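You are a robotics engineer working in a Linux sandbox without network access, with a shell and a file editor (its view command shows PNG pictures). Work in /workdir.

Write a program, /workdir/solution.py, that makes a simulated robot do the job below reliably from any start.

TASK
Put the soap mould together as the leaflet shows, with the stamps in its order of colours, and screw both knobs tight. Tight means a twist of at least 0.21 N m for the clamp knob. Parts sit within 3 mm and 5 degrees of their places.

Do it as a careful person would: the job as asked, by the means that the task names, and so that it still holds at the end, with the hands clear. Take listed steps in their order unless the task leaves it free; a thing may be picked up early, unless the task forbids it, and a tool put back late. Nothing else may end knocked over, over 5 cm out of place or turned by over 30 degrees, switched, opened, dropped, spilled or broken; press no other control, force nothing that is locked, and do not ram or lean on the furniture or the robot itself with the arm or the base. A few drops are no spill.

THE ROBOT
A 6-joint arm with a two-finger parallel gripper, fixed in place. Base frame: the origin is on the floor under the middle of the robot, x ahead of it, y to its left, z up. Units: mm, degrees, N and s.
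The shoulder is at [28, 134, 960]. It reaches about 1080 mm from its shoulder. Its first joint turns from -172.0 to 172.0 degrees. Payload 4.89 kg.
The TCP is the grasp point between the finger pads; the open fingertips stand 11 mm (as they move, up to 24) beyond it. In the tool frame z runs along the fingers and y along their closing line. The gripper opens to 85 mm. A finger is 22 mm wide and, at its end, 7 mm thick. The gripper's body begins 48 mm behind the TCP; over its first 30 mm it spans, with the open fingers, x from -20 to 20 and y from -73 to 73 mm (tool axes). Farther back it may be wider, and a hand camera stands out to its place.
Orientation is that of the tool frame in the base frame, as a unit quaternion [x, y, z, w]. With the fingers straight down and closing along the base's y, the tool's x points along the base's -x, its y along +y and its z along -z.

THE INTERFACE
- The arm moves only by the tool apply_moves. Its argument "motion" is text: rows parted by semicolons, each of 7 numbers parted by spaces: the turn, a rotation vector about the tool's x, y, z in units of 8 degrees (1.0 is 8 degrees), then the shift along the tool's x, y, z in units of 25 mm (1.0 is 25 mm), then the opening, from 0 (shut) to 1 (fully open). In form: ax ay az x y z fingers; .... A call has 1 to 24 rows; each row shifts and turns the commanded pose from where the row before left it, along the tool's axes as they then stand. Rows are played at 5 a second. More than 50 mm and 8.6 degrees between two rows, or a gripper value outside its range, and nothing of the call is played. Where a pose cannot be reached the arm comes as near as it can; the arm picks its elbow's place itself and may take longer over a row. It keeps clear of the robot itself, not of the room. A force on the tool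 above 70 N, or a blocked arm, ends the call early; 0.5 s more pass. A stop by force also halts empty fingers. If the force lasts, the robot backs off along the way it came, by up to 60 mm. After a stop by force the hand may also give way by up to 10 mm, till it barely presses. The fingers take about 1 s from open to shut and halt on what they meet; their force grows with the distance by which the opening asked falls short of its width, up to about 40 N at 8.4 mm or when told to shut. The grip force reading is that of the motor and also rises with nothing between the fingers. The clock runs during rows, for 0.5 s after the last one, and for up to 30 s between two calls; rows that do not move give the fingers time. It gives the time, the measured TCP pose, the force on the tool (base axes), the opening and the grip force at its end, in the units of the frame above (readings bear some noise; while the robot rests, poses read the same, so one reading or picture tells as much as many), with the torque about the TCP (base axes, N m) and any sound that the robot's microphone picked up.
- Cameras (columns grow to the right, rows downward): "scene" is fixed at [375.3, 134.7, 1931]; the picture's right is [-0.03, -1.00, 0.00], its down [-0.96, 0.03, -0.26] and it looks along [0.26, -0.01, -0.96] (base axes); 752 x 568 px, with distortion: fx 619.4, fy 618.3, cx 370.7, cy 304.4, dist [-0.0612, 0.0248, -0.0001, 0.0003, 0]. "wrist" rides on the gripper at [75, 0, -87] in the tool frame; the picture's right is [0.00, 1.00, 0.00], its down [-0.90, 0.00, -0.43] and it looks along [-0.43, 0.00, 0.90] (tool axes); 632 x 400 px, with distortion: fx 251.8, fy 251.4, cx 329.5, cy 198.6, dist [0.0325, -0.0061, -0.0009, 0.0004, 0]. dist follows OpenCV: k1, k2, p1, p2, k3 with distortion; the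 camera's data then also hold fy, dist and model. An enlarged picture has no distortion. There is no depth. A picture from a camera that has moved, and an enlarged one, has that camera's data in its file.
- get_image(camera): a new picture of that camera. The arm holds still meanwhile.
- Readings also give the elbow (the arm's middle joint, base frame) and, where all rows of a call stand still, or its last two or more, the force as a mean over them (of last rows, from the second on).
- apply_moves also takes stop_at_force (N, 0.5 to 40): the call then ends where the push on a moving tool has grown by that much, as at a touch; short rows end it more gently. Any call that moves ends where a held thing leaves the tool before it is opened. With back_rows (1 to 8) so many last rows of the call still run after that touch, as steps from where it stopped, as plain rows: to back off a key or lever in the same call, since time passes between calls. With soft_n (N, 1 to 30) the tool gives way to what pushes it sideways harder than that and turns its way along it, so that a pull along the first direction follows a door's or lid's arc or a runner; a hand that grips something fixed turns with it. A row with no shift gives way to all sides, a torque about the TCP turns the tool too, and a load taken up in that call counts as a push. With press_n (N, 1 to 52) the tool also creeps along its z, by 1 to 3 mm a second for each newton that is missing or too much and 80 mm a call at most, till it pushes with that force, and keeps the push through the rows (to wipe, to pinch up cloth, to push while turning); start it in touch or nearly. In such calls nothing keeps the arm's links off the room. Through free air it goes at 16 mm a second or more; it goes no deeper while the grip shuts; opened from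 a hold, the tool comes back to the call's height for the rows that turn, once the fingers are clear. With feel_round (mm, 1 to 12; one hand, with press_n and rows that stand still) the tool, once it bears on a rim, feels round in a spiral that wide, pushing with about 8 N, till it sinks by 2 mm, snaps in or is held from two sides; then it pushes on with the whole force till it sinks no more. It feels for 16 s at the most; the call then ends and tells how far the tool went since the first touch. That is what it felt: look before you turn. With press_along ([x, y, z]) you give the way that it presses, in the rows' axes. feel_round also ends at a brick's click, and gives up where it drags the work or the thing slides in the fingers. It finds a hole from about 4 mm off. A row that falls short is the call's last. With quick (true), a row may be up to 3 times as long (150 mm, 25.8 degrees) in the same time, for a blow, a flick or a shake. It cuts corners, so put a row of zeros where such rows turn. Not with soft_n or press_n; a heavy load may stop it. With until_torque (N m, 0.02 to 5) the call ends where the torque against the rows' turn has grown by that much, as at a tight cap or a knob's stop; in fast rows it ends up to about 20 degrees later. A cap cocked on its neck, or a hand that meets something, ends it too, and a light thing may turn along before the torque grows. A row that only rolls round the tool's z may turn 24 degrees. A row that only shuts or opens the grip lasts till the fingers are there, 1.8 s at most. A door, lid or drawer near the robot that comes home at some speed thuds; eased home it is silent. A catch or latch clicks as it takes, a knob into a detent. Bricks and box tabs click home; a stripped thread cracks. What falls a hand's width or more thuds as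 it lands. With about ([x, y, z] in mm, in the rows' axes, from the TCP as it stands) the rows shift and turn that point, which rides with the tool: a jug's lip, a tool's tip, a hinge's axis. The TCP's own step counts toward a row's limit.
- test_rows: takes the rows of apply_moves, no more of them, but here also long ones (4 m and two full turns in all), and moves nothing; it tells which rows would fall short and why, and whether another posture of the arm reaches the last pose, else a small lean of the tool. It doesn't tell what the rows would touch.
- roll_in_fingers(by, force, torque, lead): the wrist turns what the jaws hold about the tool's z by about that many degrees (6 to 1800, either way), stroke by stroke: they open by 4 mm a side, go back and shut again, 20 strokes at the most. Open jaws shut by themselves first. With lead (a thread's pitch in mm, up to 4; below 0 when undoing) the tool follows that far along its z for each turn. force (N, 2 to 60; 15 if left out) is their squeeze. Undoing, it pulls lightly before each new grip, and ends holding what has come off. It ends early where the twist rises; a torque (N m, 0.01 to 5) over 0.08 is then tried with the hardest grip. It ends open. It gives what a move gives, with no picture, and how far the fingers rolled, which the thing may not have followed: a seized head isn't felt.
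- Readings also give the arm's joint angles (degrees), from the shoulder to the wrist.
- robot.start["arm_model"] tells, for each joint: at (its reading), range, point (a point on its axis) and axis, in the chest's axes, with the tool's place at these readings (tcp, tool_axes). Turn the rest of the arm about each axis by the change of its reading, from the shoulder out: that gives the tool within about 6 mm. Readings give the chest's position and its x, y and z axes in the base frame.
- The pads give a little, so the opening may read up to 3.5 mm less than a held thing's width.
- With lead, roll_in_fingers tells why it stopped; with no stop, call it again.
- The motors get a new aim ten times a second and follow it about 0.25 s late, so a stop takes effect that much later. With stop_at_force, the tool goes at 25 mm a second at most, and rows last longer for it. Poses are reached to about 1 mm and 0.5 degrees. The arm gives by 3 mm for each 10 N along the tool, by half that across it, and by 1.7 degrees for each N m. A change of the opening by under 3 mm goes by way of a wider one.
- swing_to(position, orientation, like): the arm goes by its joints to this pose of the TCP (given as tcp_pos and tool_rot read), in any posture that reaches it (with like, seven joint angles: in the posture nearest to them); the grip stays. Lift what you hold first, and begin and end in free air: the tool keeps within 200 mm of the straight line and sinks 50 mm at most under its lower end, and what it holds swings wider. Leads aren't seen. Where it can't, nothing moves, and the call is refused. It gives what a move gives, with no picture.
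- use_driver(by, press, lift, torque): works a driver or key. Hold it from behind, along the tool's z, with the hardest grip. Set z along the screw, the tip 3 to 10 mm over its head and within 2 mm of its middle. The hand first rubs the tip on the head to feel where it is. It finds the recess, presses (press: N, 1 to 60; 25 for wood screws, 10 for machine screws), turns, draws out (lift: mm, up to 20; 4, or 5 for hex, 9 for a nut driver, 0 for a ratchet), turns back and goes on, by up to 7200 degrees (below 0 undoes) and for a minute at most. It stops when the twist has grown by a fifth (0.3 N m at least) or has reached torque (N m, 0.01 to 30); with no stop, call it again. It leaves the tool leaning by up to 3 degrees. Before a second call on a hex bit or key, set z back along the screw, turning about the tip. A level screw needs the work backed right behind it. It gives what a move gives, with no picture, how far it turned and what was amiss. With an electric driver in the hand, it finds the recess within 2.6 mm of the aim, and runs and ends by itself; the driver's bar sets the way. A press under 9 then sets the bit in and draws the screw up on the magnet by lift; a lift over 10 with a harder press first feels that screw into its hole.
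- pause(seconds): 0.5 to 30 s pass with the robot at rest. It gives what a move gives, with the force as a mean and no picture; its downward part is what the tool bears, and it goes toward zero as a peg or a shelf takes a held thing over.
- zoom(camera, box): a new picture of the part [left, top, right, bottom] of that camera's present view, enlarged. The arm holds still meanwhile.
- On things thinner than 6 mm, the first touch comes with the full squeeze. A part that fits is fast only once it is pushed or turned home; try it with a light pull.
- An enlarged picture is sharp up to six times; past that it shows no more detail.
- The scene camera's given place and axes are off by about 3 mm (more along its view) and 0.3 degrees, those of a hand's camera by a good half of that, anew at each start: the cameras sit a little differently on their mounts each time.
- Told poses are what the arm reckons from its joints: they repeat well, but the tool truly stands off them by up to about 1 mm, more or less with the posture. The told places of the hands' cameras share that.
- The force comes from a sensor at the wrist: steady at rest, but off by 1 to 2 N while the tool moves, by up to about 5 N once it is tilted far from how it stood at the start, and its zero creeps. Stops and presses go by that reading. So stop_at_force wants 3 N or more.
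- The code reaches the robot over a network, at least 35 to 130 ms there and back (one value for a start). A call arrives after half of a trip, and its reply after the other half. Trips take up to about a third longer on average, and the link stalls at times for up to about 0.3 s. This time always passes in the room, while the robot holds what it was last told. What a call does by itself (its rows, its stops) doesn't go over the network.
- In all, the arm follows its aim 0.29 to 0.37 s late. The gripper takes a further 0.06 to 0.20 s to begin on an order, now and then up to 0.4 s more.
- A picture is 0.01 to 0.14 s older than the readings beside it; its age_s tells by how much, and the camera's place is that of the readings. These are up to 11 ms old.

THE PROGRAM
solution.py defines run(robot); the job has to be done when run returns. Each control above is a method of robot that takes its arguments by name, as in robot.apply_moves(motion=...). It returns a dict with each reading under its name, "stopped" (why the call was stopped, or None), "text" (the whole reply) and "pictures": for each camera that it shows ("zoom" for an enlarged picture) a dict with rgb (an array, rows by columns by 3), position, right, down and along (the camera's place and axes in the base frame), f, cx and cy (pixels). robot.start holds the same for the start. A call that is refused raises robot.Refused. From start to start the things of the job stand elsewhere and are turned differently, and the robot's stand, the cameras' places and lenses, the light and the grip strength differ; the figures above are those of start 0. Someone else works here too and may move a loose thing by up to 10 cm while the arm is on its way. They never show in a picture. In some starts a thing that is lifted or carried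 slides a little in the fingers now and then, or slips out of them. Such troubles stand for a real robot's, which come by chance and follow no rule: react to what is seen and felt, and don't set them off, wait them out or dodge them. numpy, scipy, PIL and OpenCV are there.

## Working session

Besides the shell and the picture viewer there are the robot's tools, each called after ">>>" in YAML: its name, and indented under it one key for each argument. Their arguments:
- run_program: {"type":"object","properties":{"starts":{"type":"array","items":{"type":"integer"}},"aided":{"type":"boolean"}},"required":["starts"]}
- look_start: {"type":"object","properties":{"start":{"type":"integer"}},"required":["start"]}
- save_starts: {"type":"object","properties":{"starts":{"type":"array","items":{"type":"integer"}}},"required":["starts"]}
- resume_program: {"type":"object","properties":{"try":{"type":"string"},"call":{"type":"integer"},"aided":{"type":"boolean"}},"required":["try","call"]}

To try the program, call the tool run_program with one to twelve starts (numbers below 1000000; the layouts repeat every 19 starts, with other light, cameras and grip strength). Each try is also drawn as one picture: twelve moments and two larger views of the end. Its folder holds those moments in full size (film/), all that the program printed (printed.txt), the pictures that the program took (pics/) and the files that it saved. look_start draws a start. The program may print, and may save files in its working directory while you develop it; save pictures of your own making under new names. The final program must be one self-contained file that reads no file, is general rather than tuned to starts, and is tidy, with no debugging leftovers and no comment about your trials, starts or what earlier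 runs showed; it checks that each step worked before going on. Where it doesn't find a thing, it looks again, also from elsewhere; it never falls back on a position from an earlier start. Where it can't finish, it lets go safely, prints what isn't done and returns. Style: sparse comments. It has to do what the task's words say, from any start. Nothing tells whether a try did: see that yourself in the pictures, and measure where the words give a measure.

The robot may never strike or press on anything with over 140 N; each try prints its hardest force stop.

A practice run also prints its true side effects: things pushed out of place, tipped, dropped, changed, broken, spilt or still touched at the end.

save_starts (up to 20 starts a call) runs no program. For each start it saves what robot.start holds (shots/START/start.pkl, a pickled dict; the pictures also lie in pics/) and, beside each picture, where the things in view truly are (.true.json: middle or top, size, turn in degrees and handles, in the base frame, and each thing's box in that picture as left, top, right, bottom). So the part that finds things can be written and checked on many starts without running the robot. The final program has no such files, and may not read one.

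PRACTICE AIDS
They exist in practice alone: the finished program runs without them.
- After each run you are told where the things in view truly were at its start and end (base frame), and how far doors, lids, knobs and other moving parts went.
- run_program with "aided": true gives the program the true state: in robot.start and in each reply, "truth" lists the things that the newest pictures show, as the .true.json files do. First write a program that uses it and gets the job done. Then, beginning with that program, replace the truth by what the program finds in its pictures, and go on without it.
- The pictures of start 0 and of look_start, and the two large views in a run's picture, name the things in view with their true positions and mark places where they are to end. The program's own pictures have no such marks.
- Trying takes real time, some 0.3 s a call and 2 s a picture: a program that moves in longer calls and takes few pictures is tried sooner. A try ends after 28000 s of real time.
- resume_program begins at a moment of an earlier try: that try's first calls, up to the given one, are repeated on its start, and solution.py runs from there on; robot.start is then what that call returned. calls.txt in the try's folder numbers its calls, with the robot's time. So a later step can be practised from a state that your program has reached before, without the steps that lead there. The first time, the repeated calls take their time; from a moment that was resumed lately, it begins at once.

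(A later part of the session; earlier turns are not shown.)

```bash
cd /workdir; cat src/h_job.py
```

```text
# ---------------------------------------------------------------- looking

class Scout:
    """Takes the camera round the bench and keeps the bench's list of parts true."""
    STATIONS = ((-170, 0), (-170, 380), (40, 380), (40, 0), (40, -380), (-170, -380))

    def __init__(self, arm, eye, bench):
        self.arm, self.eye, self.bench = arm, eye, bench
        self.white = self.order = None

    def aim_camera(self, place, heading, pitch):
        """Takes the camera to a place in the mould's frame, or as near to it as there is room."""
        bench = self.bench
        obstacles = Obstacles(bench.solids())
        place, home = carry(bench.frame, place), np.array([520, bench.frame[1, 3], place[2] + bench.frame[2, 3]])
        for share in np.linspace(0, 1, 31):
            T = downward((0, 0, 0), heading + bearing(bench.frame[:3, 0]), pitch - 45 * share * (pitch > 0))
            T = shift(*(place + share * (home - place) - carry(T, CAMERA[:3, 3]))) @ T
            if bench.room(T, obstacles, self.arm.opening) > 22:
                return bench.go(T)
        raise Trouble("there is no clear place to look from")

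    def panoramas(self, spots, height):
        stations = []
        for x, y in spots:
            self.aim_camera((x, y, height), 180, 10)
            stations.append(self.eye.panorama())
        return stations

    def find_mould(self):
        for place in ((580, 220, 1200), (680, 220, 1150), (500, 50, 1150), (500, 400, 1150)):
            self.bench.go(downward(place, 180, 5))
            T = find_base(self.eye.panorama())
            if T is not None:
                return self.bench.set_mould(T)
        raise Trouble("the base is not to be seen")

    def calibrate(self, views):
        """Views of the base from several sides give both its pose and the camera's seat on the hand."""
        slack = (5, 5, 3, 0.3, 0.3, 2)
        T, _ = fit(BASE, self.bench.mould, views[:2], (), slack, 5, (3, 2, 1))
        T, backing = fit(BASE, T, views, (), slack, 0, (4, 3, 2, 1.2, 0.7, 0.5, 0.5), self.eye)
        if backing < 0.6:
            raise Trouble("the base does not look as it should")
        self.bench.set_mould(T)

    def read_leaflet(self):
        frame = self.bench.frame
        for place in ((-90, 0, 400), (-130, -80, 380), (-130, 80, 380), (-40, 0, 430)):
            self.aim_camera(place, 180, -28)
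            room = [(x, y, z) for x, z in ((120, TABLE), (370, 240)) for y in (-300, 300)]
            T = find_leaflet(self.eye.shoot(carry(frame, room), 1)[0], frame)
            if T is not None:
                self.bench.set_leaflet(T)
                plan = read_plan(self.eye.shoot(carry(T, [(x, y, 0) for x in (0, 210) for y in (-50, -150)]), 1)[0], T)
                if plan:
                    self.white, self.order = plan
                    return
        raise Trouble("the leaflet cannot be read")

    def first_look(self):
        self.find_mould()
        views = []
        for place, heading, pitch in (((-110, 0, 290), 180, 0), ((-40, 110, 250), 115, 0), ((-60, 0, 230), 180, 12),
                                      ((-40, -110, 250), 255, 0), ((-190, 0, 260), 180, -12)):
            self.aim_camera(place, heading, pitch)
            views += self.eye.shoot(carry(self.bench.mould, BASE.edges[:, :3]), 2.2)
        self.calibrate(views)
        self.read_leaflet()
        stations = self.panoramas(self.STATIONS, 450)
        self.calibrate(views + sum(stations, []))
        take_stock(stations, self.bench, (-290, 330), (-665, 665), self.white, (MAT, TABLE))
        self.search()

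    def search(self, around=None):
        """Looks for missing parts, first round a point if one is given, then all over the table."""
        bench, heights = self.bench, (MAT, TABLE, 0, 12, WALL_TOP)
        if around is not None and any(map(bench.missing, KIT)):
            x, y, _ = bench.local(around)
            stations = self.panoramas(((x - 60, y - 100), (x - 150, y), (x - 60, y + 100)), 340)
            take_stock(stations, bench, (max(x - 260, -330), x + 260), (y - 270, y + 270), self.white, heights)
        if any(map(bench.missing, KIT)):
            stations = self.panoramas(np.add(self.STATIONS, np.random.uniform(-50, 50, 2)), 430)
            take_stock(stations, bench, (-330, 400), (-665, 665), self.white, heights)

    def sighting(self, part, views=None):
        """The part in the given views, or from where the hand is."""
        if views is None:
            views = self.eye.shoot(part.solid.skin(25), 2)
        return Sighting(part.shape, views, self.bench.solids(part), self.white)

    def inspect(self, part):
        """Measures a part from close by. If it is no longer there, it is searched for."""
        bench, shape, views = self.bench, part.shape, []
        lower = 25 if upward(part.T) == 0 else 0
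        for lean, around in ((30 + lower, 35), (14 + lower, -60)):
            bench.go(bench.vantage(part.T[:3, 3], 190 + shape.size[0] / 4, lean, around))
            views += self.sighting(part).views
        T, sureness = self.sighting(part, views).recognise(part.T, 4)
        if sureness < 0.66:
            bench.forget(part)
            raise Trouble("a %s is not where it was" % shape.name)
        part.T = T

    def measure_hold(self):
        """Sees how the held part sits in the fingers. False if that is not to be made out."""
        bench, part = self.bench, self.bench.held
        part.T = self.arm.T @ bench.hold
        skin = part.solid.skin(25)
        sighting = self.sighting(part, self.eye.shoot(np.vstack([skin, skin - 6 * Z]), 2))
        if not sighting.views:
            return False
        hold, sureness = sighting.held(bench.hold)
        if sureness > 0.6:
            bench.hold = hold
        return sureness > 0.6


# ---------------------------------------------------------------- handling

# Steps of a board's leading corner at the slot's mouth: shares of the start's offsets along and across, more
# millimetres along and across, height, and shares of the roll and pitch.
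TIP_IN = ((1, 1, 0, 0, 6, 1, 1), (1, 1, 0, 0, 1, 1, 1), (1, 1, 0, 0, -2, 1, 1), (1, 1, 0, 0, -2.5, 1, 1),
          (0, 1, 0, 0, -2.5, 1, 1), (0, 1, 1, 0, -2.5, 1, 1), (0, 1, 1, 0, -2.5, 1, 0.5), (0, 1, 1, 0, -2.5, 1, 0),
          (0, 1, 1, 0, -3, 1, 0), (0, 0, 1, 0, -3.5, 1, 0), (0, 0, 1, 1.2, -3.5, 1, 0), (0, 0, 1, 1.2, -3.5, 1, 0),
          (0, 0, 1, 1.2, -3.5, 0.66, 0), (0, 0, 1, 1.2, -3.5, 0.33, 0), (0, 0, 1, 1.2, -3.5, 0, 0),
          (0, 0, 1, 1, -4, -0.1, 0), (0, 0, 0, 0, -5, 0, 0), (0, 0, 0, 0, -7, 0, 0), (0, 0, 0, 0, -7, 0, 0))
DROP_HEIGHT, GROOVE_NUDGE = 11.0, 1.5
THREAD_PITCH, THREAD_START, TIGHT = 1.25, 9.0, 0.35


class Hand:
    """Picks parts up, puts them down and fits them."""

    def __init__(self, robot, arm, bench, scout):
        self.robot, self.arm, self.bench, self.scout = robot, arm, bench, scout
        self.grip = None

    def holding(self):
        return self.grip.width - min(4.5, 0.6 * self.grip.width) < self.arm.width < self.grip.width + 2.5

    def check_hold(self):
        if not self.holding():
            raise Trouble("the %s has left the fingers" % self.bench.held.shape.name)

    def reach_in(self, tool, shallow=False):
        """Takes the open fingers straight ahead to this pose, but not into anything."""
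        arm = self.arm
        arm.settle(tool @ shift(z=4 - APPROACH), 0.5)
        before = arm.still()
        arm.move(tool @ shift(z=2.5 * shallow), stride=4 if shallow else 45, stop_at_force=8, rest=2)
        push = (before - arm.force) @ tool[:3, 2]
        if gap(arm.T, tool)[2] > 2.5:
            raise Trouble("the fingers met something on their way in")
        if push > 2:
            arm.aim = arm.T
            arm.move(arm.T @ shift(z=-0.2 * push - 0.6))

    def shut(self, part, grip, tool):
        arm = self.arm
        arm.set_fingers(0)
        arm.still()
        self.grip = grip
        if not self.holding():
            raise Trouble("the fingers did not close on the %s" % part.shape.name)
        offset = gap(tool, arm.T)
        self.bench.held, self.bench.hold = part, shift(-offset[0], 0, -offset[2]) @ grip.hold

    def pick(self, part, move):
        arm, bench, grip = self.arm, self.bench, move.grip
        opening, way = way_in(part.shape, move.start, grip)
        if abs(arm.width - opening) > 1.5:
            arm.set_fingers(opening)
        bench.go(way[0] @ shift(z=-APPROACH))
        slack = np.r_[0.3 + 1.2 * (np.abs(part.T[2, :3]) < 0.7), 0.3, 0.3, 0.5]
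        T, sureness = self.scout.sighting(part).fit(part.T, slack)
        if sureness < 0.6 or apart(T, part.T)[0] > 3:
            raise Trouble("a %s is not where it was" % part.shape.name)
        way, part.T = [T @ inv(part.T) @ tool for tool in way], T
        self.reach_in(way[0], grip.shallow)
        if len(way) > 1:
            arm.play(way[1:-2] + arm.between(way[-3], way[-2], 4))
            arm.opening = grip.width + 2
            arm.move(way[-1], rest=1)
        self.shut(part, grip, way[-1])
        inside = (np.abs(bench.local(T[:3, 3])[:2]) < BASE.size[:2] / 2).all()
        lift = np.clip(25 + bench.mould[2, 3] + WALL_TOP * inside - T[2, 3], 25, 50)
        if not arm.move(raised(arm.aim, 12), raised(arm.aim, lift), stride=12, rest=1):
            raise Trouble("the %s did not come up" % part.shape.name)
        self.check_hold()
        self.scout.measure_hold()

    def true_up(self, side, inward):
        """Grips a fitted side where it belongs, which sets it upright, and presses it to one wall of its groove."""
        bench, planner = self.bench, Planner(self.bench, side, None)
        grips = [Grip(grip.hold, grip.width, 22, grip.cost) for grip in grips_of(SIDE) if grip.hold[2, 2] < -0.999]
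        grip = min(grips, key=lambda grip: grip.cost + planner.best_start(side.T, grip)[0])
        cost, start = planner.best_start(side.T, grip)
        if cost < np.inf:
            tool = start @ inv(grip.hold)
            self.arm.set_fingers(grip.width + grip.play)
            bench.go(tool @ shift(z=-APPROACH))
            self.reach_in(tool)
            self.shut(side, grip, tool)
            self.arm.move(shift(*GROOVE_NUDGE * (1 if inward else -1) * start[:3, 1]) @ tool)
            self.push_home(tool)
            self.let_go()

    def present(self, T, height):
        """Takes the held part to some height over T. True if it is seen how it then sits in the fingers."""
        self.bench.go(raised(T, height) @ inv(self.bench.hold))
        self.check_hold()
        return self.scout.measure_hold()

    def let_go(self):
        arm, bench = self.arm, self.bench
        arm.aim = arm.T
        bench.held.T = arm.T @ bench.hold
        bench.held = None
        arm.set_fingers(self.grip.width + min(self.grip.play, 10))
        arm.move(arm.aim @ shift(z=-APPROACH - 10), stride=14, rest=1)

    def set_down(self, T):
        arm, bench = self.arm, self.bench
        slotted = bench.held.shape.thin and upward(T) != 1
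        self.present(T, 25 + RACK_HEIGHT * slotted)
        tool = T @ inv(bench.hold)
        arm.settle(raised(tool, 12 + RACK_HEIGHT * slotted), 0.25 if slotted else 1)
        if slotted:
            self.push_home(tool, (1.8, 2.8))
            arm.move(raised(arm.T, -10), stride=2.5, stop_at_force=12, rest=1)
        else:
            arm.move(raised(tool, -2), stride=2.5, stop_at_force=5, rest=2)
            self.check_hold()
        self.let_go()

    def push_home(self, tool, wiggles=()):
        """Lowers the held part, with wiggles of these radii where it catches. True if it gets down to this height."""
        arm = self.arm
        for radius in (*wiggles, None):
            arm.move(pose(tool[:3, :3], (*arm.aim[:2, 3], tool[2, 3] - 2.5)), stride=4, stop_at_force=10, rest=2)
            self.check_hold()
            height = arm.T[2, 3] - tool[2, 3]
            if height < 1.8 or not radius:
                return height < 1.8
            middle = raised(tool, height - 2.5)
            circles = zip(np.linspace(0.8, radius, 18), np.arange(18) * np.pi / 3)
            arm.play([shift(r * np.cos(a), r * np.sin(a)) @ middle for r, a in circles] + [middle])

    def check_slide(self, hold, limit):
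        """The held part should still sit as it did."""
        bench = self.bench
        seen, bench.hold = bench.hold, hold
        if bench.held.shape.stray(hold, seen) > limit:
            raise Trouble("the %s has slid in the fingers" % bench.held.shape.name)

    def tip_in(self, place, seat):
        """Feeds the held board into its slots corner first. False if it is left riding on their rims."""
        arm, hold = self.arm, self.bench.hold
        along, across = place.tipping[2:]
        arm.travel(tipped(place, seat, -along, -across, 12, 1, 1) @ inv(hold), rest=2)
        before = arm.force
        arm.play([tipped(place, seat, x - a * along, y - b * across, z, roll, pitch) @ inv(hold)
                  for a, b, x, y, z, roll, pitch in TIP_IN])
        self.check_hold()
        if place.shape is SIDE:
            return arm.move(shift(*-GROOVE_NUDGE * seat[:3, 1]) @ arm.aim)
        self.scout.measure_hold()
        self.check_slide(hold, 3.5)
        return (arm.force - before)[2] < 10

    def drop_in(self, seat):
        """Lets a board fall the last bit, as pushing it from the fingers could lever a side; then presses on it."""
        arm, part = self.arm, self.bench.held
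        self.let_go()
        opening, top = arm.opening, seat[2, 3] + part.shape.size[2] / 2 + tip_length(0)
        tool = pose((swing(arm.T[:3, 2], -Z) @ arm.T)[:3, :3], (*(seat @ inv(self.bench.hold))[:2, 3], top))
        arm.set_fingers(0)
        arm.move(raised(tool, DROP_HEIGHT + 2))
        arm.move(raised(tool, -2), stride=4, stop_at_force=8, rest=2)
        part.T = raised(seat, arm.T[2, 3] - top)
        arm.aim = arm.T
        arm.move(raised(tool, 26))
        arm.set_fingers(opening)

    def insert(self, place, seat):
        arm, bench, shape = self.arm, self.bench, place.shape
        for attempt in range(3 if shape.disc else 2):
            aim, hold = shift(*np.random.uniform(-0.7, 0.7, 2) * (attempt > 0)) @ seat, bench.hold
            if not self.present(aim, place.mouth + (14 if shape.disc else 24)):
                raise Trouble("the %s does not sit in the fingers as it should" % shape.name)
            if shape.thin:  # seen edge-on, it shows that it has slid but hardly how
                self.check_slide(hold, 2.2)
            tool = aim @ inv(bench.hold)
            if bench.room(tool, Obstacles(bench.solids()), self.grip.width + 4) < -2:
                raise Trouble("the %s has slid too far in the fingers" % shape.name)
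            if shape is KNOB:
                level = swing(tool[:3, 2], -Z) @ tool
                tool = shift(*(aim[:3, 3] + THREAD_START * Z - (level @ bench.hold)[:3, 3])) @ level
            if not place.tipping:
                arm.settle(raised(tool, place.mouth + 4 - THREAD_START * (shape is KNOB)))
            wiggles = (1.0,) if shape in BOARDS else (1.8,) if shape is BAR else (1.8, 2.8)
            falls = shape in (END, LONG, SHORT)
            if (not place.tipping or self.tip_in(place, aim)) and self.push_home(raised(tool, DROP_HEIGHT * falls), wiggles):
                return self.screw(seat) if shape is KNOB else self.drop_in(seat) if falls else self.let_go()
            arm.aim = arm.T
            arm.move(raised(arm.T, 4), raised(arm.T, place.mouth + 14 - arm.T[2, 3] + tool[2, 3]), stride=10)
        raise Jam("the %s does not go in" % shape.name)

    def screw(self, seat):
        """Turns the held knob down its stud until the twist says that it is tight."""
        arm, bench = self.arm, self.bench
        knob, stopped = bench.held, None
        for _ in range(6):
            stopped = arm.read(self.robot.roll_in_fingers(by=900, force=25, torque=TIGHT, lead=THREAD_PITCH))["stopped"]
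            if stopped:
                break
        knob.tight = "twist" in (stopped or "")
        self.let_go()
        knob.T = pose(seat[:3, :3], (*seat[:2, 3], knob.T[2, 3]))

    def recover(self):
        """Leaves the hand empty and clear after some trouble."""
        arm, bench = self.arm, self.bench
        arm.aim = arm.T
        arm.still()
        if bench.held and not self.holding():
            bench.held.T = arm.T @ bench.hold
            bench.forget(bench.held)
            bench.held = None
        if bench.held:
            rise = bench.mould[2, 3] + STUD_TOP + 10 - carry(arm.T @ bench.hold, bench.held.shape.solid.skin(400))[:, 2].min()
            arm.move(raised(arm.T, np.clip(rise, 0, 70)), stride=12, stop_at_force=25)
            self.set_down(Planner(bench, bench.held, None).parking(Grip(bench.hold, self.grip.width, 7, shallow=True)))
        else:
            if arm.opening == 0:
                arm.set_fingers(arm.width + 12)
            if bench.room(arm.T, Obstacles(bench.solids()), arm.width) < 25:
                arm.move(arm.T @ shift(z=-APPROACH), stride=14, stop_at_force=15)


# ---------------------------------------------------------------- the job

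class Job:
    def __init__(self, robot):
        self.arm = Arm(robot)
        self.bench = Bench(self.arm)
        self.scout = Scout(self.arm, Eye(robot, self.arm), self.bench)
        self.hand = Hand(robot, self.arm, self.bench, self.scout)
        self.left, self.last = None, None

    def seated(self, part, place):
        seat = self.bench.mould @ place.T
        if part.shape.disc:
            off, tilt = np.linalg.norm(part.T[:3, 3] - seat[:3, 3]), angle(part.T[:3, 2], seat[:3, 2])
        else:
            off, tilt = min((apart(part.T @ twin, seat) for twin in part.shape.twins), key=lambda pair: pair[1])
        return off < 2.4 and tilt < 4 and (part.tight or part.shape is not KNOB)

    def choose(self, place):
        bench = self.bench
        if any(part.shape is place.shape for part in bench.gone) and bench.missing(place.shape):
            self.scout.search([part for part in bench.gone if part.shape is place.shape][-1].T[:3, 3])
        elif bench.missing(place.shape):
            self.scout.search()
        loose = [part for part in bench.parts if part.shape is place.shape and not part.fitted]
        if not loose:
            raise Trouble("no %s is to be seen" % place.shape.name)

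        def rank(part):
            distance = np.linalg.norm(bench.local(part.T[:3, 3]) - place.T[:3, 3])
            return distance > 20, part.failures, part is not self.last, upward(part.T) != 2, distance

        return min(loose, key=rank)

    def make_room(self, part, place):
        """Puts aside the loose part that lies nearest to this one or to its place."""
        bench = self.bench
        points = np.vstack([part.solid.skin(10), place.shape.solid.moved(bench.mould @ place.T).skin(10)])
        others = [other for other in bench.parts if other is not part and not other.fitted]
        for other in sorted(others, key=lambda other: other.solid.distance(points).min()):
            if other.solid.distance(points).min() < 50:
                self.scout.inspect(other)
                move = Planner(bench, other, None).next_move()
                if move:
                    self.hand.pick(other, move)
                    return self.hand.set_down(move.end)

    def advance(self, place):
        """One grip toward filling the place. True once a part is seen to sit there."""
        scout, hand = self.scout, self.hand
        part = self.last = self.choose(place)
        part.failures += 1
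        self.arm.opening = place.shape.size[1] + 14
        scout.inspect(part)
        if not self.seated(part, place):
            move = Planner(self.bench, part, place).next_move()
            if not move:
                if part.failures > 1:
                    self.make_room(part, place)
                raise Trouble("there is no room to grip a %s" % place.shape.name)
            hand.pick(part, move)
            if not move.final:
                hand.set_down(move.end)
                part.failures -= 1
                return False
            hand.insert(place, move.end)
            part.T, sureness = scout.sighting(part).fit(part.T, (1.2, 1.2, 1.2, 1.5, 1.5, 1.5))
            if sureness < 0.7 or not self.seated(part, place):
                return False
        part.T, part.fitted = self.bench.mould @ place.T, True
        return True

    def square_sides(self, inward):
        """A side that leans a little in its groove keeps the other parts out."""
        for part in self.bench.parts:
            if part.shape is SIDE and part.fitted:
                seat = part.T
                self.hand.true_up(part, inward)
                part.T = seat

    def fill(self, place):
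        troubled, squared = False, place.shape is not BAR or self.bench.fitted(BAR)
        for _ in range(16):
            try:
                if troubled:
                    self.hand.recover()
                troubled = False
                if not squared:
                    squared = True
                    self.square_sides(place.shape is BAR)
                if self.advance(place):
                    return
            except Trouble as trouble:
                print("%s; trying again" % trouble)
                troubled = True
                squared &= not (isinstance(trouble, Jam) and place.shape in (END, LONG, SHORT, BAR))
        raise Trouble("the %s could not be fitted" % place.shape.name)

    def assemble(self):
        self.scout.first_look()
        self.left = places(self.scout.order)
        while self.left:
            self.fill(self.left[0])
            self.left.pop(0)

    def stand_clear(self):
        if self.bench.held:
            self.hand.recover()
        self.arm.opening = FULL_OPEN if self.bench.room(self.arm.T, Obstacles(self.bench.solids()), FULL_OPEN) > 5 else self.arm.opening
        self.bench.go(downward((450, 230, 1090), 180))


def run(robot):
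    job = Job(robot)
    for stage in (job.assemble, job.stand_clear):
        try:
            stage()
        except (Trouble, robot.Refused) as trouble:
            print("Stopped: %s." % trouble)
    if job.left == []:
        print("The mould is together and both knobs are tight.")
    else:
        print("Not done: %s." % ("all parts" if job.left is None else ", ".join(place.shape.name for place in job.left)))
```

```bash
cd /workdir; cat src/a_geometry.py src/b_kit.py
```

```text
"""Assembles the soap mould from its leaflet. Units: mm, degrees, N; poses are 4 x 4 matrices."""
import functools
import itertools

import cv2
import numpy as np
from scipy import ndimage, optimize
from scipy.spatial.transform import Rotation

X, Y, Z = np.eye(3)


class Trouble(Exception):
    """A step went wrong in a way that a new look and a new try may mend."""


class Jam(Trouble):
    """A part was offered to its place and did not go in."""


# ---------------------------------------------------------------- poses

def unit(v):
    return v / (np.linalg.norm(v, axis=-1, keepdims=True) + 1e-12)


def pose(rotation, position):
    T = np.eye(4)
    T[:3, :3], T[:3, 3] = rotation, position
    return T


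def shift(x=0.0, y=0.0, z=0.0):
    return pose(np.eye(3), (x, y, z))


def turn(axis, degrees):
    return pose(cv2.Rodrigues(np.radians(degrees) * np.asarray(axis, float))[0], 0)


def twist(step):
    """The pose of a shift and a rotation vector in degrees."""
    return shift(*step[:3]) @ turn(step[3:], 1)


def inv(T):
    return pose(T[:3, :3].T, -T[:3, :3].T @ T[:3, 3])


def carry(T, points):
    return np.asarray(points, float) @ T[:3, :3].T + T[:3, 3]


def gap(A, B):
    """Shift and rotation vector from A to B, in A's axes."""
    D = inv(A) @ B
    return np.r_[D[:3, 3], Rotation.from_matrix(D[:3, :3]).as_rotvec(degrees=True)]


def apart(A, B):
    step = gap(A, B)
    return np.linalg.norm(step[:3]), np.linalg.norm(step[3:])


def angle(u, v):
    return np.degrees(np.arccos(np.clip(unit(u) @ unit(v), -1, 1)))


def bearing(v):
    return np.degrees(np.arctan2(v[1], v[0]))


def swing(u, v):
    """The shortest turn that takes direction u to v."""
    axis = np.cross(u, v)
    return turn(unit(axis) if np.linalg.norm(axis) > 1e-9 else X, angle(u, v))


def about(point, T):
    return shift(*point) @ T @ shift(*-np.asarray(point, float))


def raised(T, height):
    return shift(z=height) @ T


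def downward(position, heading, pitch=0.0):
    """A tool pose with the fingers down and the camera's side toward the heading."""
    return shift(*position) @ turn(Z, heading) @ turn(X, 180) @ turn(Y, pitch)


class Solid:
    """A box, or a cylinder round its own z."""

    def __init__(self, T, half, disc=False):
        self.T, self.half, self.disc = T, np.asarray(half, float), disc

    def moved(self, T):
        return Solid(T @ self.T, self.half, self.disc)

    def distance(self, points):
        local = np.abs((points - self.T[:3, 3]) @ self.T[:3, :3])
        if self.disc:
            over = np.stack([np.hypot(local[..., 0], local[..., 1]), local[..., 2]], -1) - self.half[1:]
        else:
            over = local - self.half
        return np.sqrt((np.maximum(over, 0) ** 2).sum(-1)) + np.minimum(over.max(-1), 0)

    def entry(self, start, end, grow=0.0):
        """The share of the way from start to end at which a line enters; over 1 if it does not."""
        local, way = (start - self.T[:3, 3]) @ self.T[:3, :3], (end - start) @ self.T[:3, :3] + 1e-9
        half = self.half * ((0.85, 0.85, 1) if self.disc else 1) + grow
        a, b = (-half - local) / way, (half - local) / way
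        enter, leave = np.minimum(a, b).max(-1), np.maximum(a, b).min(-1)
        return np.where((enter < leave) & (leave > 0), enter, np.inf)

    def hides(self, eye, points, grow=0.0):
        return self.entry(eye, points, grow) < 1

    def skin(self, spacing):
        """Points all over the surface."""
        axes = [np.linspace(-h, h, int(np.ceil(2 * h / spacing)) + 1) for h in self.half]
        grid = np.stack(np.meshgrid(*axes, indexing="ij"), -1).reshape(-1, 3)
        grid = grid[(np.abs(grid) >= self.half - 1e-6).any(1)]
        if self.disc:
            grid[:, :2] *= np.minimum(1, self.half[0] / (np.hypot(*grid[:, :2].T) + 1e-9))[:, None]
        return carry(self.T, grid)


def block(xs, ys, zs, disc=False):
    low, high = np.sort([xs, ys, zs], axis=1).T
    return Solid(shift(*(low + high) / 2), (high - low) / 2, disc)


class Obstacles:
    def __init__(self, solids):
        self.solids = solids
        self.poses, self.halves = np.array([s.T for s in solids]), np.array([s.half for s in solids])

    def room(self, points, radii=0.0):
        """The least distance to some balls, counted up to 30 mm."""
        middle = (points.min(0) + points.max(0)) / 2
        spread = (np.linalg.norm(points - middle, axis=1) + radii).max()
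        local = np.einsum("ni,nij->nj", middle - self.poses[:, :3, 3], self.poses[:, :3, :3])
        bounds = np.linalg.norm(np.maximum(np.abs(local) - self.halves, 0), axis=1) - spread
        least = 30.0
        for index in np.argsort(bounds):
            if bounds[index] > least or least < -3:
                break
            least = min(least, (self.solids[index].distance(points) - radii).min())
        return least

    def ground(self, points, depth=120.0):
        """The height of the first surface under each point."""
        middle, spread = points.mean(0), np.ptp(points, axis=0).max()
        shares = [solid.entry(points, points - depth * Z, -1.2)
                  for solid in self.solids if solid.distance(middle) < spread + depth]
        return points[:, 2] + 1.2 - depth * np.clip(np.min(shares + [np.ones(len(points))], axis=0), 0, 1)


# ---------------------------------------------------------------- the kit
# The mould's frame lies in the middle of the base's top face, x pointing away from the red mark.
# A part's frame lies in its middle, x along its length, z up as it is fitted, slots toward +y.

MAT, TABLE = -18.0, -27.0
MAT_X, MAT_Y = (-238.0, 118.0), (-449.0, 449.0)
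TABLE_X, TABLE_Y = (-275.0, 575.0), (-660.0, 660.0)
WALL_TOP = 40.0
STUD_Y, STUD_TOP = 139.0, 68.5
RACK_X, RACK_HEIGHT = (-105, -15), 13.0
RACK_SLOTS = {215: 11, 259: 11, 302: 5, 341: 5, 380: 5, 419: 5}  # places along y and widths
BENCH_HEIGHT = 740.0
HUES = {"green": 125, "blue": 220, "yellow": 47, "pink": 348}
MATERIALS = {  # hue, saturation and value, with the leaflet's paper at 200
    "green": ((105, 155), (0.22, 1), (40, 999)), "blue": ((205, 235), (0.36, 1), (40, 999)),
    "yellow": ((43, 62), (0.47, 1), (70, 999)), "pink": ((315, 359), (0.17, 0.55), (70, 999)),
    "brown": ((10, 29), (0.17, 0.62), (45, 190)), "wood": ((28, 45), (0.14, 0.55), (115, 999)),
    "white": ((0, 360), (0, 0.14), (150, 999)), "black": ((0, 360), (0, 0.5), (0, 72))}


def edge(a, b, normal_1, normal_2, spacing=4.0):
    """Rows of point, direction and the normals of the two faces that meet there."""
    a, b = np.asarray(a, float), np.asarray(b, float)
    length = np.linalg.norm(b - a)
    margin = min(1.5, 0.3 * length) / length
    share = np.linspace(margin, 1 - margin, max(3, int(length / spacing)))[:, None]
    return np.hstack([a + share * (b - a), np.tile(np.r_[unit(b - a), normal_1, normal_2], (len(share), 1))])


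def ring(centre, radius, slopes=(90, 90), count=24, lobes=0.0):
    """A round edge between two faces whose normals rise by these slopes."""
    turns = np.arange(count) * 2 * np.pi / count

    def rim(t):
        return (radius - lobes * (1 + np.cos(8 * t)))[:, None] * np.c_[np.cos(t), np.sin(t), 0 * t]

    along = unit(rim(turns + 1e-3) - rim(turns - 1e-3))
    normals = [np.cos(slope) * np.cross(along, Z) + np.sin(slope) * Z for slope in np.radians(slopes)]
    return np.hstack([centre + rim(turns), along, *normals])


def marking(xs, ys, spacing=4.0):
    corners = [(xs[i], ys[j], 0) for i, j in ((0, 0), (1, 0), (1, 1), (0, 1))]
    return [edge(a, b, Z, Z, spacing) for a, b in zip(corners, corners[1:] + corners[:1])]


def prism(outline, depth, axes=(X, Y, Z)):
    """The edges of a counter-clockwise outline drawn out along the third axis."""
    u, v, w = axes
    corners = [a * u + b * v for a, b in outline]
    lines = []
    for a, b, c in zip(corners, corners[1:] + corners[:1], corners[2:] + corners[:2]):
        normal, following = unit(np.cross(b - a, w)), unit(np.cross(c - b, w))
        for face in (w, -w):
            lines.append(edge(a + face * depth / 2, b + face * depth / 2, face, normal))
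        if np.cross(normal, following) @ w > 0:
            lines.append(edge(b - w * depth / 2, b + w * depth / 2, normal, following))
    return lines


def slotted(length, width, slots, depth, flipped=False):
    """A rectangle with slots, given as (place, width), in its upper side."""
    outline = [(-length / 2, -width / 2), (length / 2, -width / 2), (length / 2, width / 2)]
    for place, size in sorted(slots, reverse=True):
        outline += [(place + size / 2, width / 2), (place + size / 2, width / 2 - depth),
                    (place - size / 2, width / 2 - depth), (place - size / 2, width / 2)]
    outline.append((-length / 2, width / 2))
    return [(-a, -b) for a, b in outline] if flipped else outline


class Shape:
    def __init__(self, name, size, lines, material, twins=(), disc=False):
        self.name, self.size, self.material = name, np.array(size, float), material
        self.edges = np.vstack(lines)
        self.line = np.concatenate([[i] * len(rows) for i, rows in enumerate(lines)])
        self.twins = [np.eye(4)] + list(twins)  # turns that leave it the same
        self.disc, self.thin = disc, size[1] < 6
        self.solid = Solid(np.eye(4), self.size / 2, disc)

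    def stray(self, A, B):
        """How far any corner moves from one pose to the other."""
        corners = self.solid.skin(400)
        return np.linalg.norm(carry(A, corners) - carry(B, corners), axis=1).max()


def wall(name, size, slots):
    lines = prism(slotted(size[0], size[1], slots, 4), size[2])
    return Shape(name, size, lines, "wood", [turn(Y, 180)])


def divider(name, length, places, from_below):
    outline = slotted(length, 40, [(place, 4.5) for place in places], 20, from_below)
    return Shape(name, (length, 4, 40), prism(outline, 4, (X, Z, -Y)), "white", [turn(Z, 180)])


def clamp_bar():
    lines = prism(slotted(185.4, 19.5, [(0, 169.5)], 7.5, True), 36, (X, Z, -Y))
    lines += [ring(9.75 * Z, 4.85), ring(-2.25 * Z, 4.85, (-90, -90))]
    return Shape("clamp bar", (185.4, 36, 19.5), lines, "brown", [turn(Z, 180)])


def stamp(colour):
    lines = [ring(4.5 * Z, 17, (90, 0), 48), ring(-6 * Z, 17, (-90, 0), 48)]
    return Shape(colour + " stamp", (34, 34, 12), lines, colour, [turn(Z, a) for a in range(15, 360, 15)], True)


def knob():
    lines = [ring(9 * s * Z, radius, (90 * s, 90 * s)) for s in (1, -1) for radius in (6.05, 4.3)]
    lines += [ring(z * Z, radius, slopes, 64, 0.96) for z, radius, slopes in (
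        (8.9, 14.6, (90, 45)), (7.3, 16, (45, 0)), (-4.7, 16, (0, -45)), (-6.3, 14.6, (-45, -90)))]
    return Shape("knob", (32, 32, 18), lines, "black", [turn(Z, a) for a in range(45, 360, 45)], True)


def mould_base():
    lines = marking((-97.9, 97.9), (-164.8, 164.8), 8) + marking((-97.9, -87.9), (-59.4, 59.4))[:3]
    for x in (-78, 78):
        lines += marking((x - 6.1, x + 6.1), (-155.6, 155.6), 8)
    lines += [ring((x, y, 6.45), 3, count=16) for x, y in PEGS]
    lines += [ring((0, y, STUD_TOP), 3, count=16) for y in (-STUD_Y, STUD_Y)]
    base = Shape("base", (196, 330, 18), lines, "wood")
    base.solid = block((-98, 98), (-165, 165), (MAT, 0))
    return base


def leaflet_pose(x, y, yaw):
    """The leaflet standing with the middle of its foot at x, y; its own x runs to the right, its y up."""
    return shift(x, y, TABLE + 5) @ turn(Z, yaw - 90) @ turn(X, 60) @ shift(y=148.5)


PEGS = [(x, y) for x in (37, -37) for y in (90, 30, -30, -90)]  # in the leaflet's reading order
SIDE = wall("mould side", (309.4, 12, 45), [(-123, 10.5), (-60, 4.5), (0, 4.5), (60, 4.5), (123, 10.5)])
END = wall("mould end", (151, 10, 40), [(0, 4.5)])
LONG = divider("long divider", 243, (-60, 0, 60), False)
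SHORT = divider("short divider", 151, (0,), True)
BOARDS = (SIDE, END, LONG, SHORT)
BAR, KNOB, BASE = clamp_bar(), knob(), mould_base()
STAMPS = {colour: stamp(colour) for colour in HUES}
LEAFLET = Shape("leaflet", (420, 297, 2), marking((-210, 210), (-148.5, 148.5), 10), "white")
LEAFLET_ROOM = block((-290, 290), (-150, 170), (-200, 35)).moved(leaflet_pose(150, 0, 0))  # where the leaflet may stand
KIT = {SIDE: 2, END: 2, LONG: 1, SHORT: 3, BAR: 2, KNOB: 2, **{shape: 2 for shape in STAMPS.values()}}


class Place:
    """Where a part belongs, and how far above that it meets its peg, slot or stud.

    A board goes in corner first: tipping holds its roll and pitch and how far short of the slot's corner it starts.
    """

    def __init__(self, shape, T, mouth, tipping=None):
        self.shape, self.T, self.mouth, self.tipping = shape, T, mouth, tipping


def places(order):
    """The leaflet's steps, given its order of colours."""
    return ([Place(STAMPS[colour], shift(x, y, 6), 6.5) for colour, (x, y) in zip(order, PEGS)]
            + [Place(SIDE, shift(78 * s, 0, 17.5) @ turn(Z, 90 * s), 5, (8, 1, 1.8, 1.8)) for s in (1, -1)]
            + [Place(END, shift(0, 123 * s, 20) @ turn(Z, 90 + 90 * s), 40, (8, 2, 1.5, 1.8)) for s in (1, -1)]
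            + [Place(LONG, shift(0, 0, 20) @ turn(Z, 90), 40, (10, 1.3, 1.5, 1.6))]
            + [Place(SHORT, shift(0, y, 20), 40, (10, 2, 1.5, 1.6)) for y in (0, 60, -60)]
            + [Place(BAR, shift(0, STUD_Y * s, 42.25), STUD_TOP - 40) for s in (1, -1)]
            + [Place(KNOB, shift(0, STUD_Y * s, 61), STUD_TOP - 52) for s in (1, -1)])


def fixtures():
    """What stands fast, in the mould's frame."""
    solids = [block(TABLE_X, TABLE_Y, (TABLE - 60, TABLE)), block(MAT_X, MAT_Y, (TABLE - 5, MAT)), BASE.solid,
              block((TABLE_X[1] + 10, 800), (-800, 800), (-800, 1500))]
    for sign in (-1, 1):
        solids.append(block((-1500, 800), (sign * 672, sign * 900), (-800, 1500)))
        solids.append(block((-4, 4), (sign * STUD_Y - 4, sign * STUD_Y + 4), (0, STUD_TOP), True))
        solids += [block((x * 74, x * 111), (sign * 140, sign * 178), (MAT, MAT + 10)) for x in (-1, 1)]
    solids += [block((x - 3.5, x + 3.5), (y - 3.5, y + 3.5), (0, 6.5), True) for x, y in PEGS]
    for x, (y, slot), s in itertools.product(RACK_X, RACK_SLOTS.items(), (-1, 1)):
        solids.append(block((x - 8, x + 8), (y + s * slot / 2, y + s * (slot / 2 + 7)), (MAT, MAT + RACK_HEIGHT)))
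    return solids
```

```bash
cd /workdir; cat src/c_arm.py src/e_bench.py
```

```text
# ---------------------------------------------------------------- the arm

FULL_OPEN = 85.0
ROLL_LIMIT = 167.0
CAMERA_PITCH = 25.5
CAMERA = shift(75, 0, -87) @ turn(Y, -CAMERA_PITCH) @ turn(Z, 90)


def tip_length(opening):
    """How far the fingertips stand beyond the TCP."""
    return np.sqrt(57.5 ** 2 - (opening / 2 - 5.7) ** 2) - 33


def finger_solids(opening):
    tip, inner = tip_length(opening), opening / 2
    solids = [block((-20, 20), (-38, 38), (-100, -54))]
    for s in (-1, 1):
        solids += [block((-11, 11), (s * inner, s * (inner + 7.5)), (tip - 18, tip)),
                   block((-11, 11), (s * inner, s * (inner + 14)), (tip - 37, tip - 18)),
                   block((-16, 16), (s * inner, s * (inner + 32)), (tip - 55, tip - 37)),
                   block((-20, 20), (s * 8, s * max(inner + 33, 54)), (-64, tip - 55)),
                   block((-14, 14), (s * 30, s * 75), (-96, -56))]
    return solids


@functools.lru_cache(None)
def hand_balls(opening):
    """The fingers and the rest of the hand, each as points and radii in the tool's frame."""
    solids = finger_solids(opening)
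    fingers = np.vstack([solid.skin(5) for solid in solids if solid.half[0] < 12])
    links = np.vstack([solid.skin(12) for solid in solids if solid.half[0] >= 12])
    balls = np.array([(0, 0, -105, 45), (0, 0, -140, 45), (0, 0, -175, 45), (81, 0, -100, 26), (55, 0, -118, 17),
                      (-48, 0, -95, 24), (-48, 0, -118, 24)], float)
    return (fingers, 0.0), (links, 2.0), (balls[:, :3], balls[:, 3])


class Arm:
    UPPER, FORE, OFFSET, WRIST, TOOL = 425.0, 392.0, 134.0, 100.0, 242.0

    def __init__(self, robot):
        self.robot = robot
        self.origin = np.add(robot.start["chest position"], robot.start["arm_model"]["point"][0])
        self.opening = FULL_OPEN
        self.read(robot.start)
        self.aim = self.T

    def read(self, reply):
        self.reply = reply
        self.T = pose(Rotation.from_quat(reply["tool_rot"]).as_matrix(), reply["tcp_pos"])
        self.force = np.array(reply.get("mean force", reply["contact_force"]))
        self.width = reply["gripper_width"]
        return reply

    def posture(self, T):
        """The last joint's angle and the links as balls, or None if T is out of reach."""
        z = T[:3, 2]
        wrist = T[:3, 3] - self.TOOL * z
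        offset = wrist - self.origin
        if np.hypot(*offset[:2]) < 260:
            return None
        pan = np.arctan2(offset[1], offset[0]) - np.arcsin(self.OFFSET / np.hypot(*offset[:2]))
        ahead, left = np.array([np.cos(pan), np.sin(pan), 0]), np.array([-np.sin(pan), np.cos(pan), 0])
        if abs(z @ left) > 0.9:
            return None
        outward = unit(np.cross(z, left))
        knuckle = wrist - self.WRIST * outward
        span = knuckle - self.OFFSET * left - self.origin
        length = np.linalg.norm(span)
        if not 190 < length < self.UPPER + self.FORE - 8:
            return None
        lift = np.arctan2(span @ ahead, span[2]) - np.arccos(
            (self.UPPER ** 2 + length ** 2 - self.FORE ** 2) / (2 * self.UPPER * length))
        elbow = self.origin + self.UPPER * (np.sin(lift) * ahead + np.cos(lift) * Z)
        roll = np.degrees(np.arctan2(z @ np.cross(-outward, T[:3, 0]), -outward @ T[:3, 0]))
        links = [(wrist + 60 * z, wrist - 30 * z, 3, 48), (wrist, knuckle - 30 * outward, 3, 48),
                 (knuckle, self.origin + span - 30 * left, 4, 50), (self.origin + span, elbow, 8, 48),
                 (elbow - 20 * left, elbow + 160 * left, 3, 68)]
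        return (roll, np.vstack([np.linspace(a, b, n) for a, b, n, _ in links]),
                np.concatenate([[r] * n for _, _, n, r in links]))

    def reaches(self, T):
        found = self.posture(T)
        return found is not None and abs(found[0]) < ROLL_LIMIT

    def between(self, A, B, stride=45.0, sweep=8.0):
        """Poses from A to B in a straight line, the wrist rolling the way that its joint allows."""
        tilt = swing(A[:3, 2], B[:3, 2])
        lean = gap(np.eye(4), tilt)[3:]
        roll = gap(pose((tilt @ A)[:3, :3], 0), pose(B[:3, :3], 0))[5]
        ends = self.posture(A), self.posture(B)
        if None not in ends:
            travel = ends[1][0] - ends[0][0]
            pan = bearing(B[:3, 3] - self.origin) - bearing(A[:3, 3] - self.origin)
            roll += 360 * round((travel - pan - roll) / 360)
        count = max(np.linalg.norm(B[:3, 3] - A[:3, 3]) / stride, (abs(roll) + np.linalg.norm(lean)) / sweep, 1)
        return [pose((turn(lean, s) @ A @ turn(Z, s * roll))[:3, :3], A[:3, 3] + s * (B[:3, 3] - A[:3, 3]))
                for s in np.linspace(0, 1, int(np.ceil(count)) + 1)[1:]]

    def play(self, poses, **options):
        """Moves through the poses, one row each. True if nothing ended the move early."""
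        for first in range(0, len(poses), 24):
            rows = []
            for T in poses[first:first + 24]:
                step = gap(self.aim, T)
                rows.append(" ".join("%.5f" % v for v in (*step[3:] / 8, *step[:3] / 25, self.opening / FULL_OPEN)))
                self.aim = T
            reply = self.read(self.robot.apply_moves(motion="; ".join(rows), **options))
            if reply["stopped"] or "out of reach" in reply["text"]:
                self.aim = self.T
                return False
        return True

    def move(self, *stops, stride=45.0, rest=0, **options):
        poses, last = [], self.aim
        for T in stops:
            if max(apart(last, T)) > 0.01:
                poses += poses[-1:] + self.between(last, T, stride)
            last = T
        return self.play((poses or [last]) + [last] * rest, **options)

    def travel(self, *stops, rest=0):
        """A move through free air; the reckoned aim is trimmed by the readings before and after it."""
        self.aim = self.aim @ twist(0.7 * gap(self.aim, self.T))
        return self.move(*stops, rest=rest)

    def settle(self, T, within=0.25):
        """Brings the tool as near to T as it will come. Each try starts higher, as small steps are ignored."""
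        self.travel(T, rest=1)
        for _ in range(3):
            error = gap(self.T, T)
            if np.hypot(*error[:2]) < within and abs(error[2]) < 1 and np.abs(error[3:]).max() < 0.2:
                break
            self.aim = self.T
            self.play([raised(T, 3), raised(T, 1.5), T, T])

    def set_fingers(self, opening):
        self.opening = float(np.clip(opening, 0, FULL_OPEN))
        self.play([self.aim])

    def still(self):
        """The force at rest."""
        self.play([self.aim] * 2)
        return self.force


# ---------------------------------------------------------------- the bench and the ways across it

class Part:
    def __init__(self, shape, T):
        self.shape, self.T = shape, T
        self.fitted, self.tight, self.failures = False, False, 0

    @property
    def solid(self):
        return self.shape.solid.moved(self.T)


def floor_at(point):
    """The height of what lies under a point of the mould's frame."""
    if abs(point[0]) < BASE.size[0] / 2 and abs(point[1]) < BASE.size[1] / 2:
        return 0.0
    return MAT if MAT_X[0] < point[0] < MAT_X[1] and MAT_Y[0] < point[1] < MAT_Y[1] else TABLE


class Bench:
    """What is known to stand within reach."""

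    def __init__(self, arm):
        self.arm = arm
        self.mould = self.frame = self.leaflet = self.held = self.hold = None
        self.fixed = [block((300, 1400), (-900, 1100), (0, BENCH_HEIGHT + 100))]
        self.parts, self.gone = [], []

    def set_mould(self, T):
        self.mould = T
        self.frame = shift(*T[:3, 3]) @ turn(Z, bearing(T[:3, 0]))
        self.fixed = [solid.moved(self.frame) for solid in fixtures()]
        self.fixed.append(self.leaflet or LEAFLET_ROOM.moved(self.frame))

    def set_leaflet(self, T):
        self.fixed[-1] = self.leaflet = block((-214, 214), (-155, 152), (-130, 3)).moved(T)

    def local(self, points):
        return carry(inv(self.frame), points)

    def missing(self, shape):
        return KIT[shape] - sum(part.shape is shape for part in self.parts)

    def fitted(self, shape):
        return any(part.shape is shape and part.fitted for part in self.parts)

    def forget(self, part):
        self.parts.remove(part)
        self.gone.append(part)

    def solids(self, *without):
        return self.fixed + [part.solid for part in self.parts if part not in without and part is not self.held]

    def room(self, T, obstacles, opening, load=None):
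        """How much room the hand, its load and the arm have with the tool at T."""
        posture = self.arm.posture(T)
        if posture is None or abs(posture[0]) > ROLL_LIMIT:
            return -np.inf
        groups = hand_balls(round(opening)) + ((load,) if load else ())
        least = 30.0
        for points, radii in groups:
            least = min(least, obstacles.room(carry(T, points), radii))
            if least < -3:
                return least
        return min(least, obstacles.room(posture[1], posture[2] + 12))

    def route(self, goal):
        """The corners of the lowest clear way from the tool's place to the goal, if there is one."""
        arm, obstacles = self.arm, Obstacles(self.solids())
        opening = max(arm.width, arm.opening)
        load = loose_load = None
        if self.held:
            points = carry(self.hold, self.held.shape.solid.skin(6))
            load, loose_load = (points, 0.0), (points, 0.12 * np.linalg.norm(points, axis=1))

        def clear(A, B, margin):
            return all(self.room(T, obstacles, opening, loose_load if margin > 8 else load) > margin
                       for T in arm.between(A, B, 14))

        start = arm.aim
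        tight = [min(self.room(T, obstacles, opening, load), 8) - 1.5 for T in (start, goal)]
        low = max(start[2, 3], goal[2, 3])
        if min(tight) > 6 and clear(start, goal, 20):
            return [goal]
        for pull, detour in ((0, False), (0.7, False), (0, True), (0.7, True)):
            for lift in (0, 12, 25, 40, 60, 85, 120, 170, 230):
                corners = []
                for T in (start, goal):
                    rise = low + lift - T[2, 3]
                    corners.append(shift(*(rise * Z + pull * rise * unit((arm.origin - T[:3, 3]) * (1, 1, 0)))) @ T)
                if detour:
                    corners.insert(1, downward((550, 180, low + lift), 190))
                if (all(clear(A, B, 11) for A, B in zip(corners, corners[1:]))
                        and clear(start, corners[0], tight[0]) and clear(corners[-1], goal, tight[1])):
                    return corners + [goal]
        return None

    def go(self, goal, rest=1):
        arm, corners = self.arm, self.route(goal)
        if not corners and self.room(arm.T, Obstacles(self.solids()), arm.width) < 12:
            inward = unit((arm.origin - arm.T[:3, 3]) * (1, 1, 0)) * (not arm.reaches(raised(arm.T, 40)))
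            arm.move(shift(*40 * (Z + inward)) @ arm.T, stride=10, stop_at_force=15, rest=1)
            corners = self.route(goal)
        if not corners:
            raise Trouble("there is no clear way for the hand")
        if not arm.travel(*corners, rest=rest):
            raise Trouble("the move ended early: %s" % (arm.reply["stopped"] or "out of reach"))

    def vantage(self, target, distance, lean, around=0.0, above=12.0):
        """A clear tool pose from which the camera sees the target at this distance and lean from upright.

        around is the side that it looks from, 0 being the robot's; above is the sight line's angle to the fingers.
        """
        obstacles = Obstacles(self.solids())
        toward = bearing(self.arm.origin - target) % 360
        wanted = (turn(Z, toward + around) @ turn(Y, lean))[:3, 2]
        spare = (turn(Z, toward) @ turn(Y, 55))[:3, 2]
        for share, stretch, heading in itertools.product(np.linspace(0, 1, 11), (1, 1.25), (0, -35, 35)):
            away = unit(wanted + share * (spare - wanted))
            T = downward((0, 0, 0), toward + heading)
            T = swing((T @ turn(Y, -above))[:3, 2], -away) @ T
            T = shift(*(target + stretch * distance * away - carry(T, CAMERA[:3, 3]))) @ T
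            if self.room(T, obstacles, self.arm.opening) > 18:
                return T
        raise Trouble("there is no clear place to look from")
```

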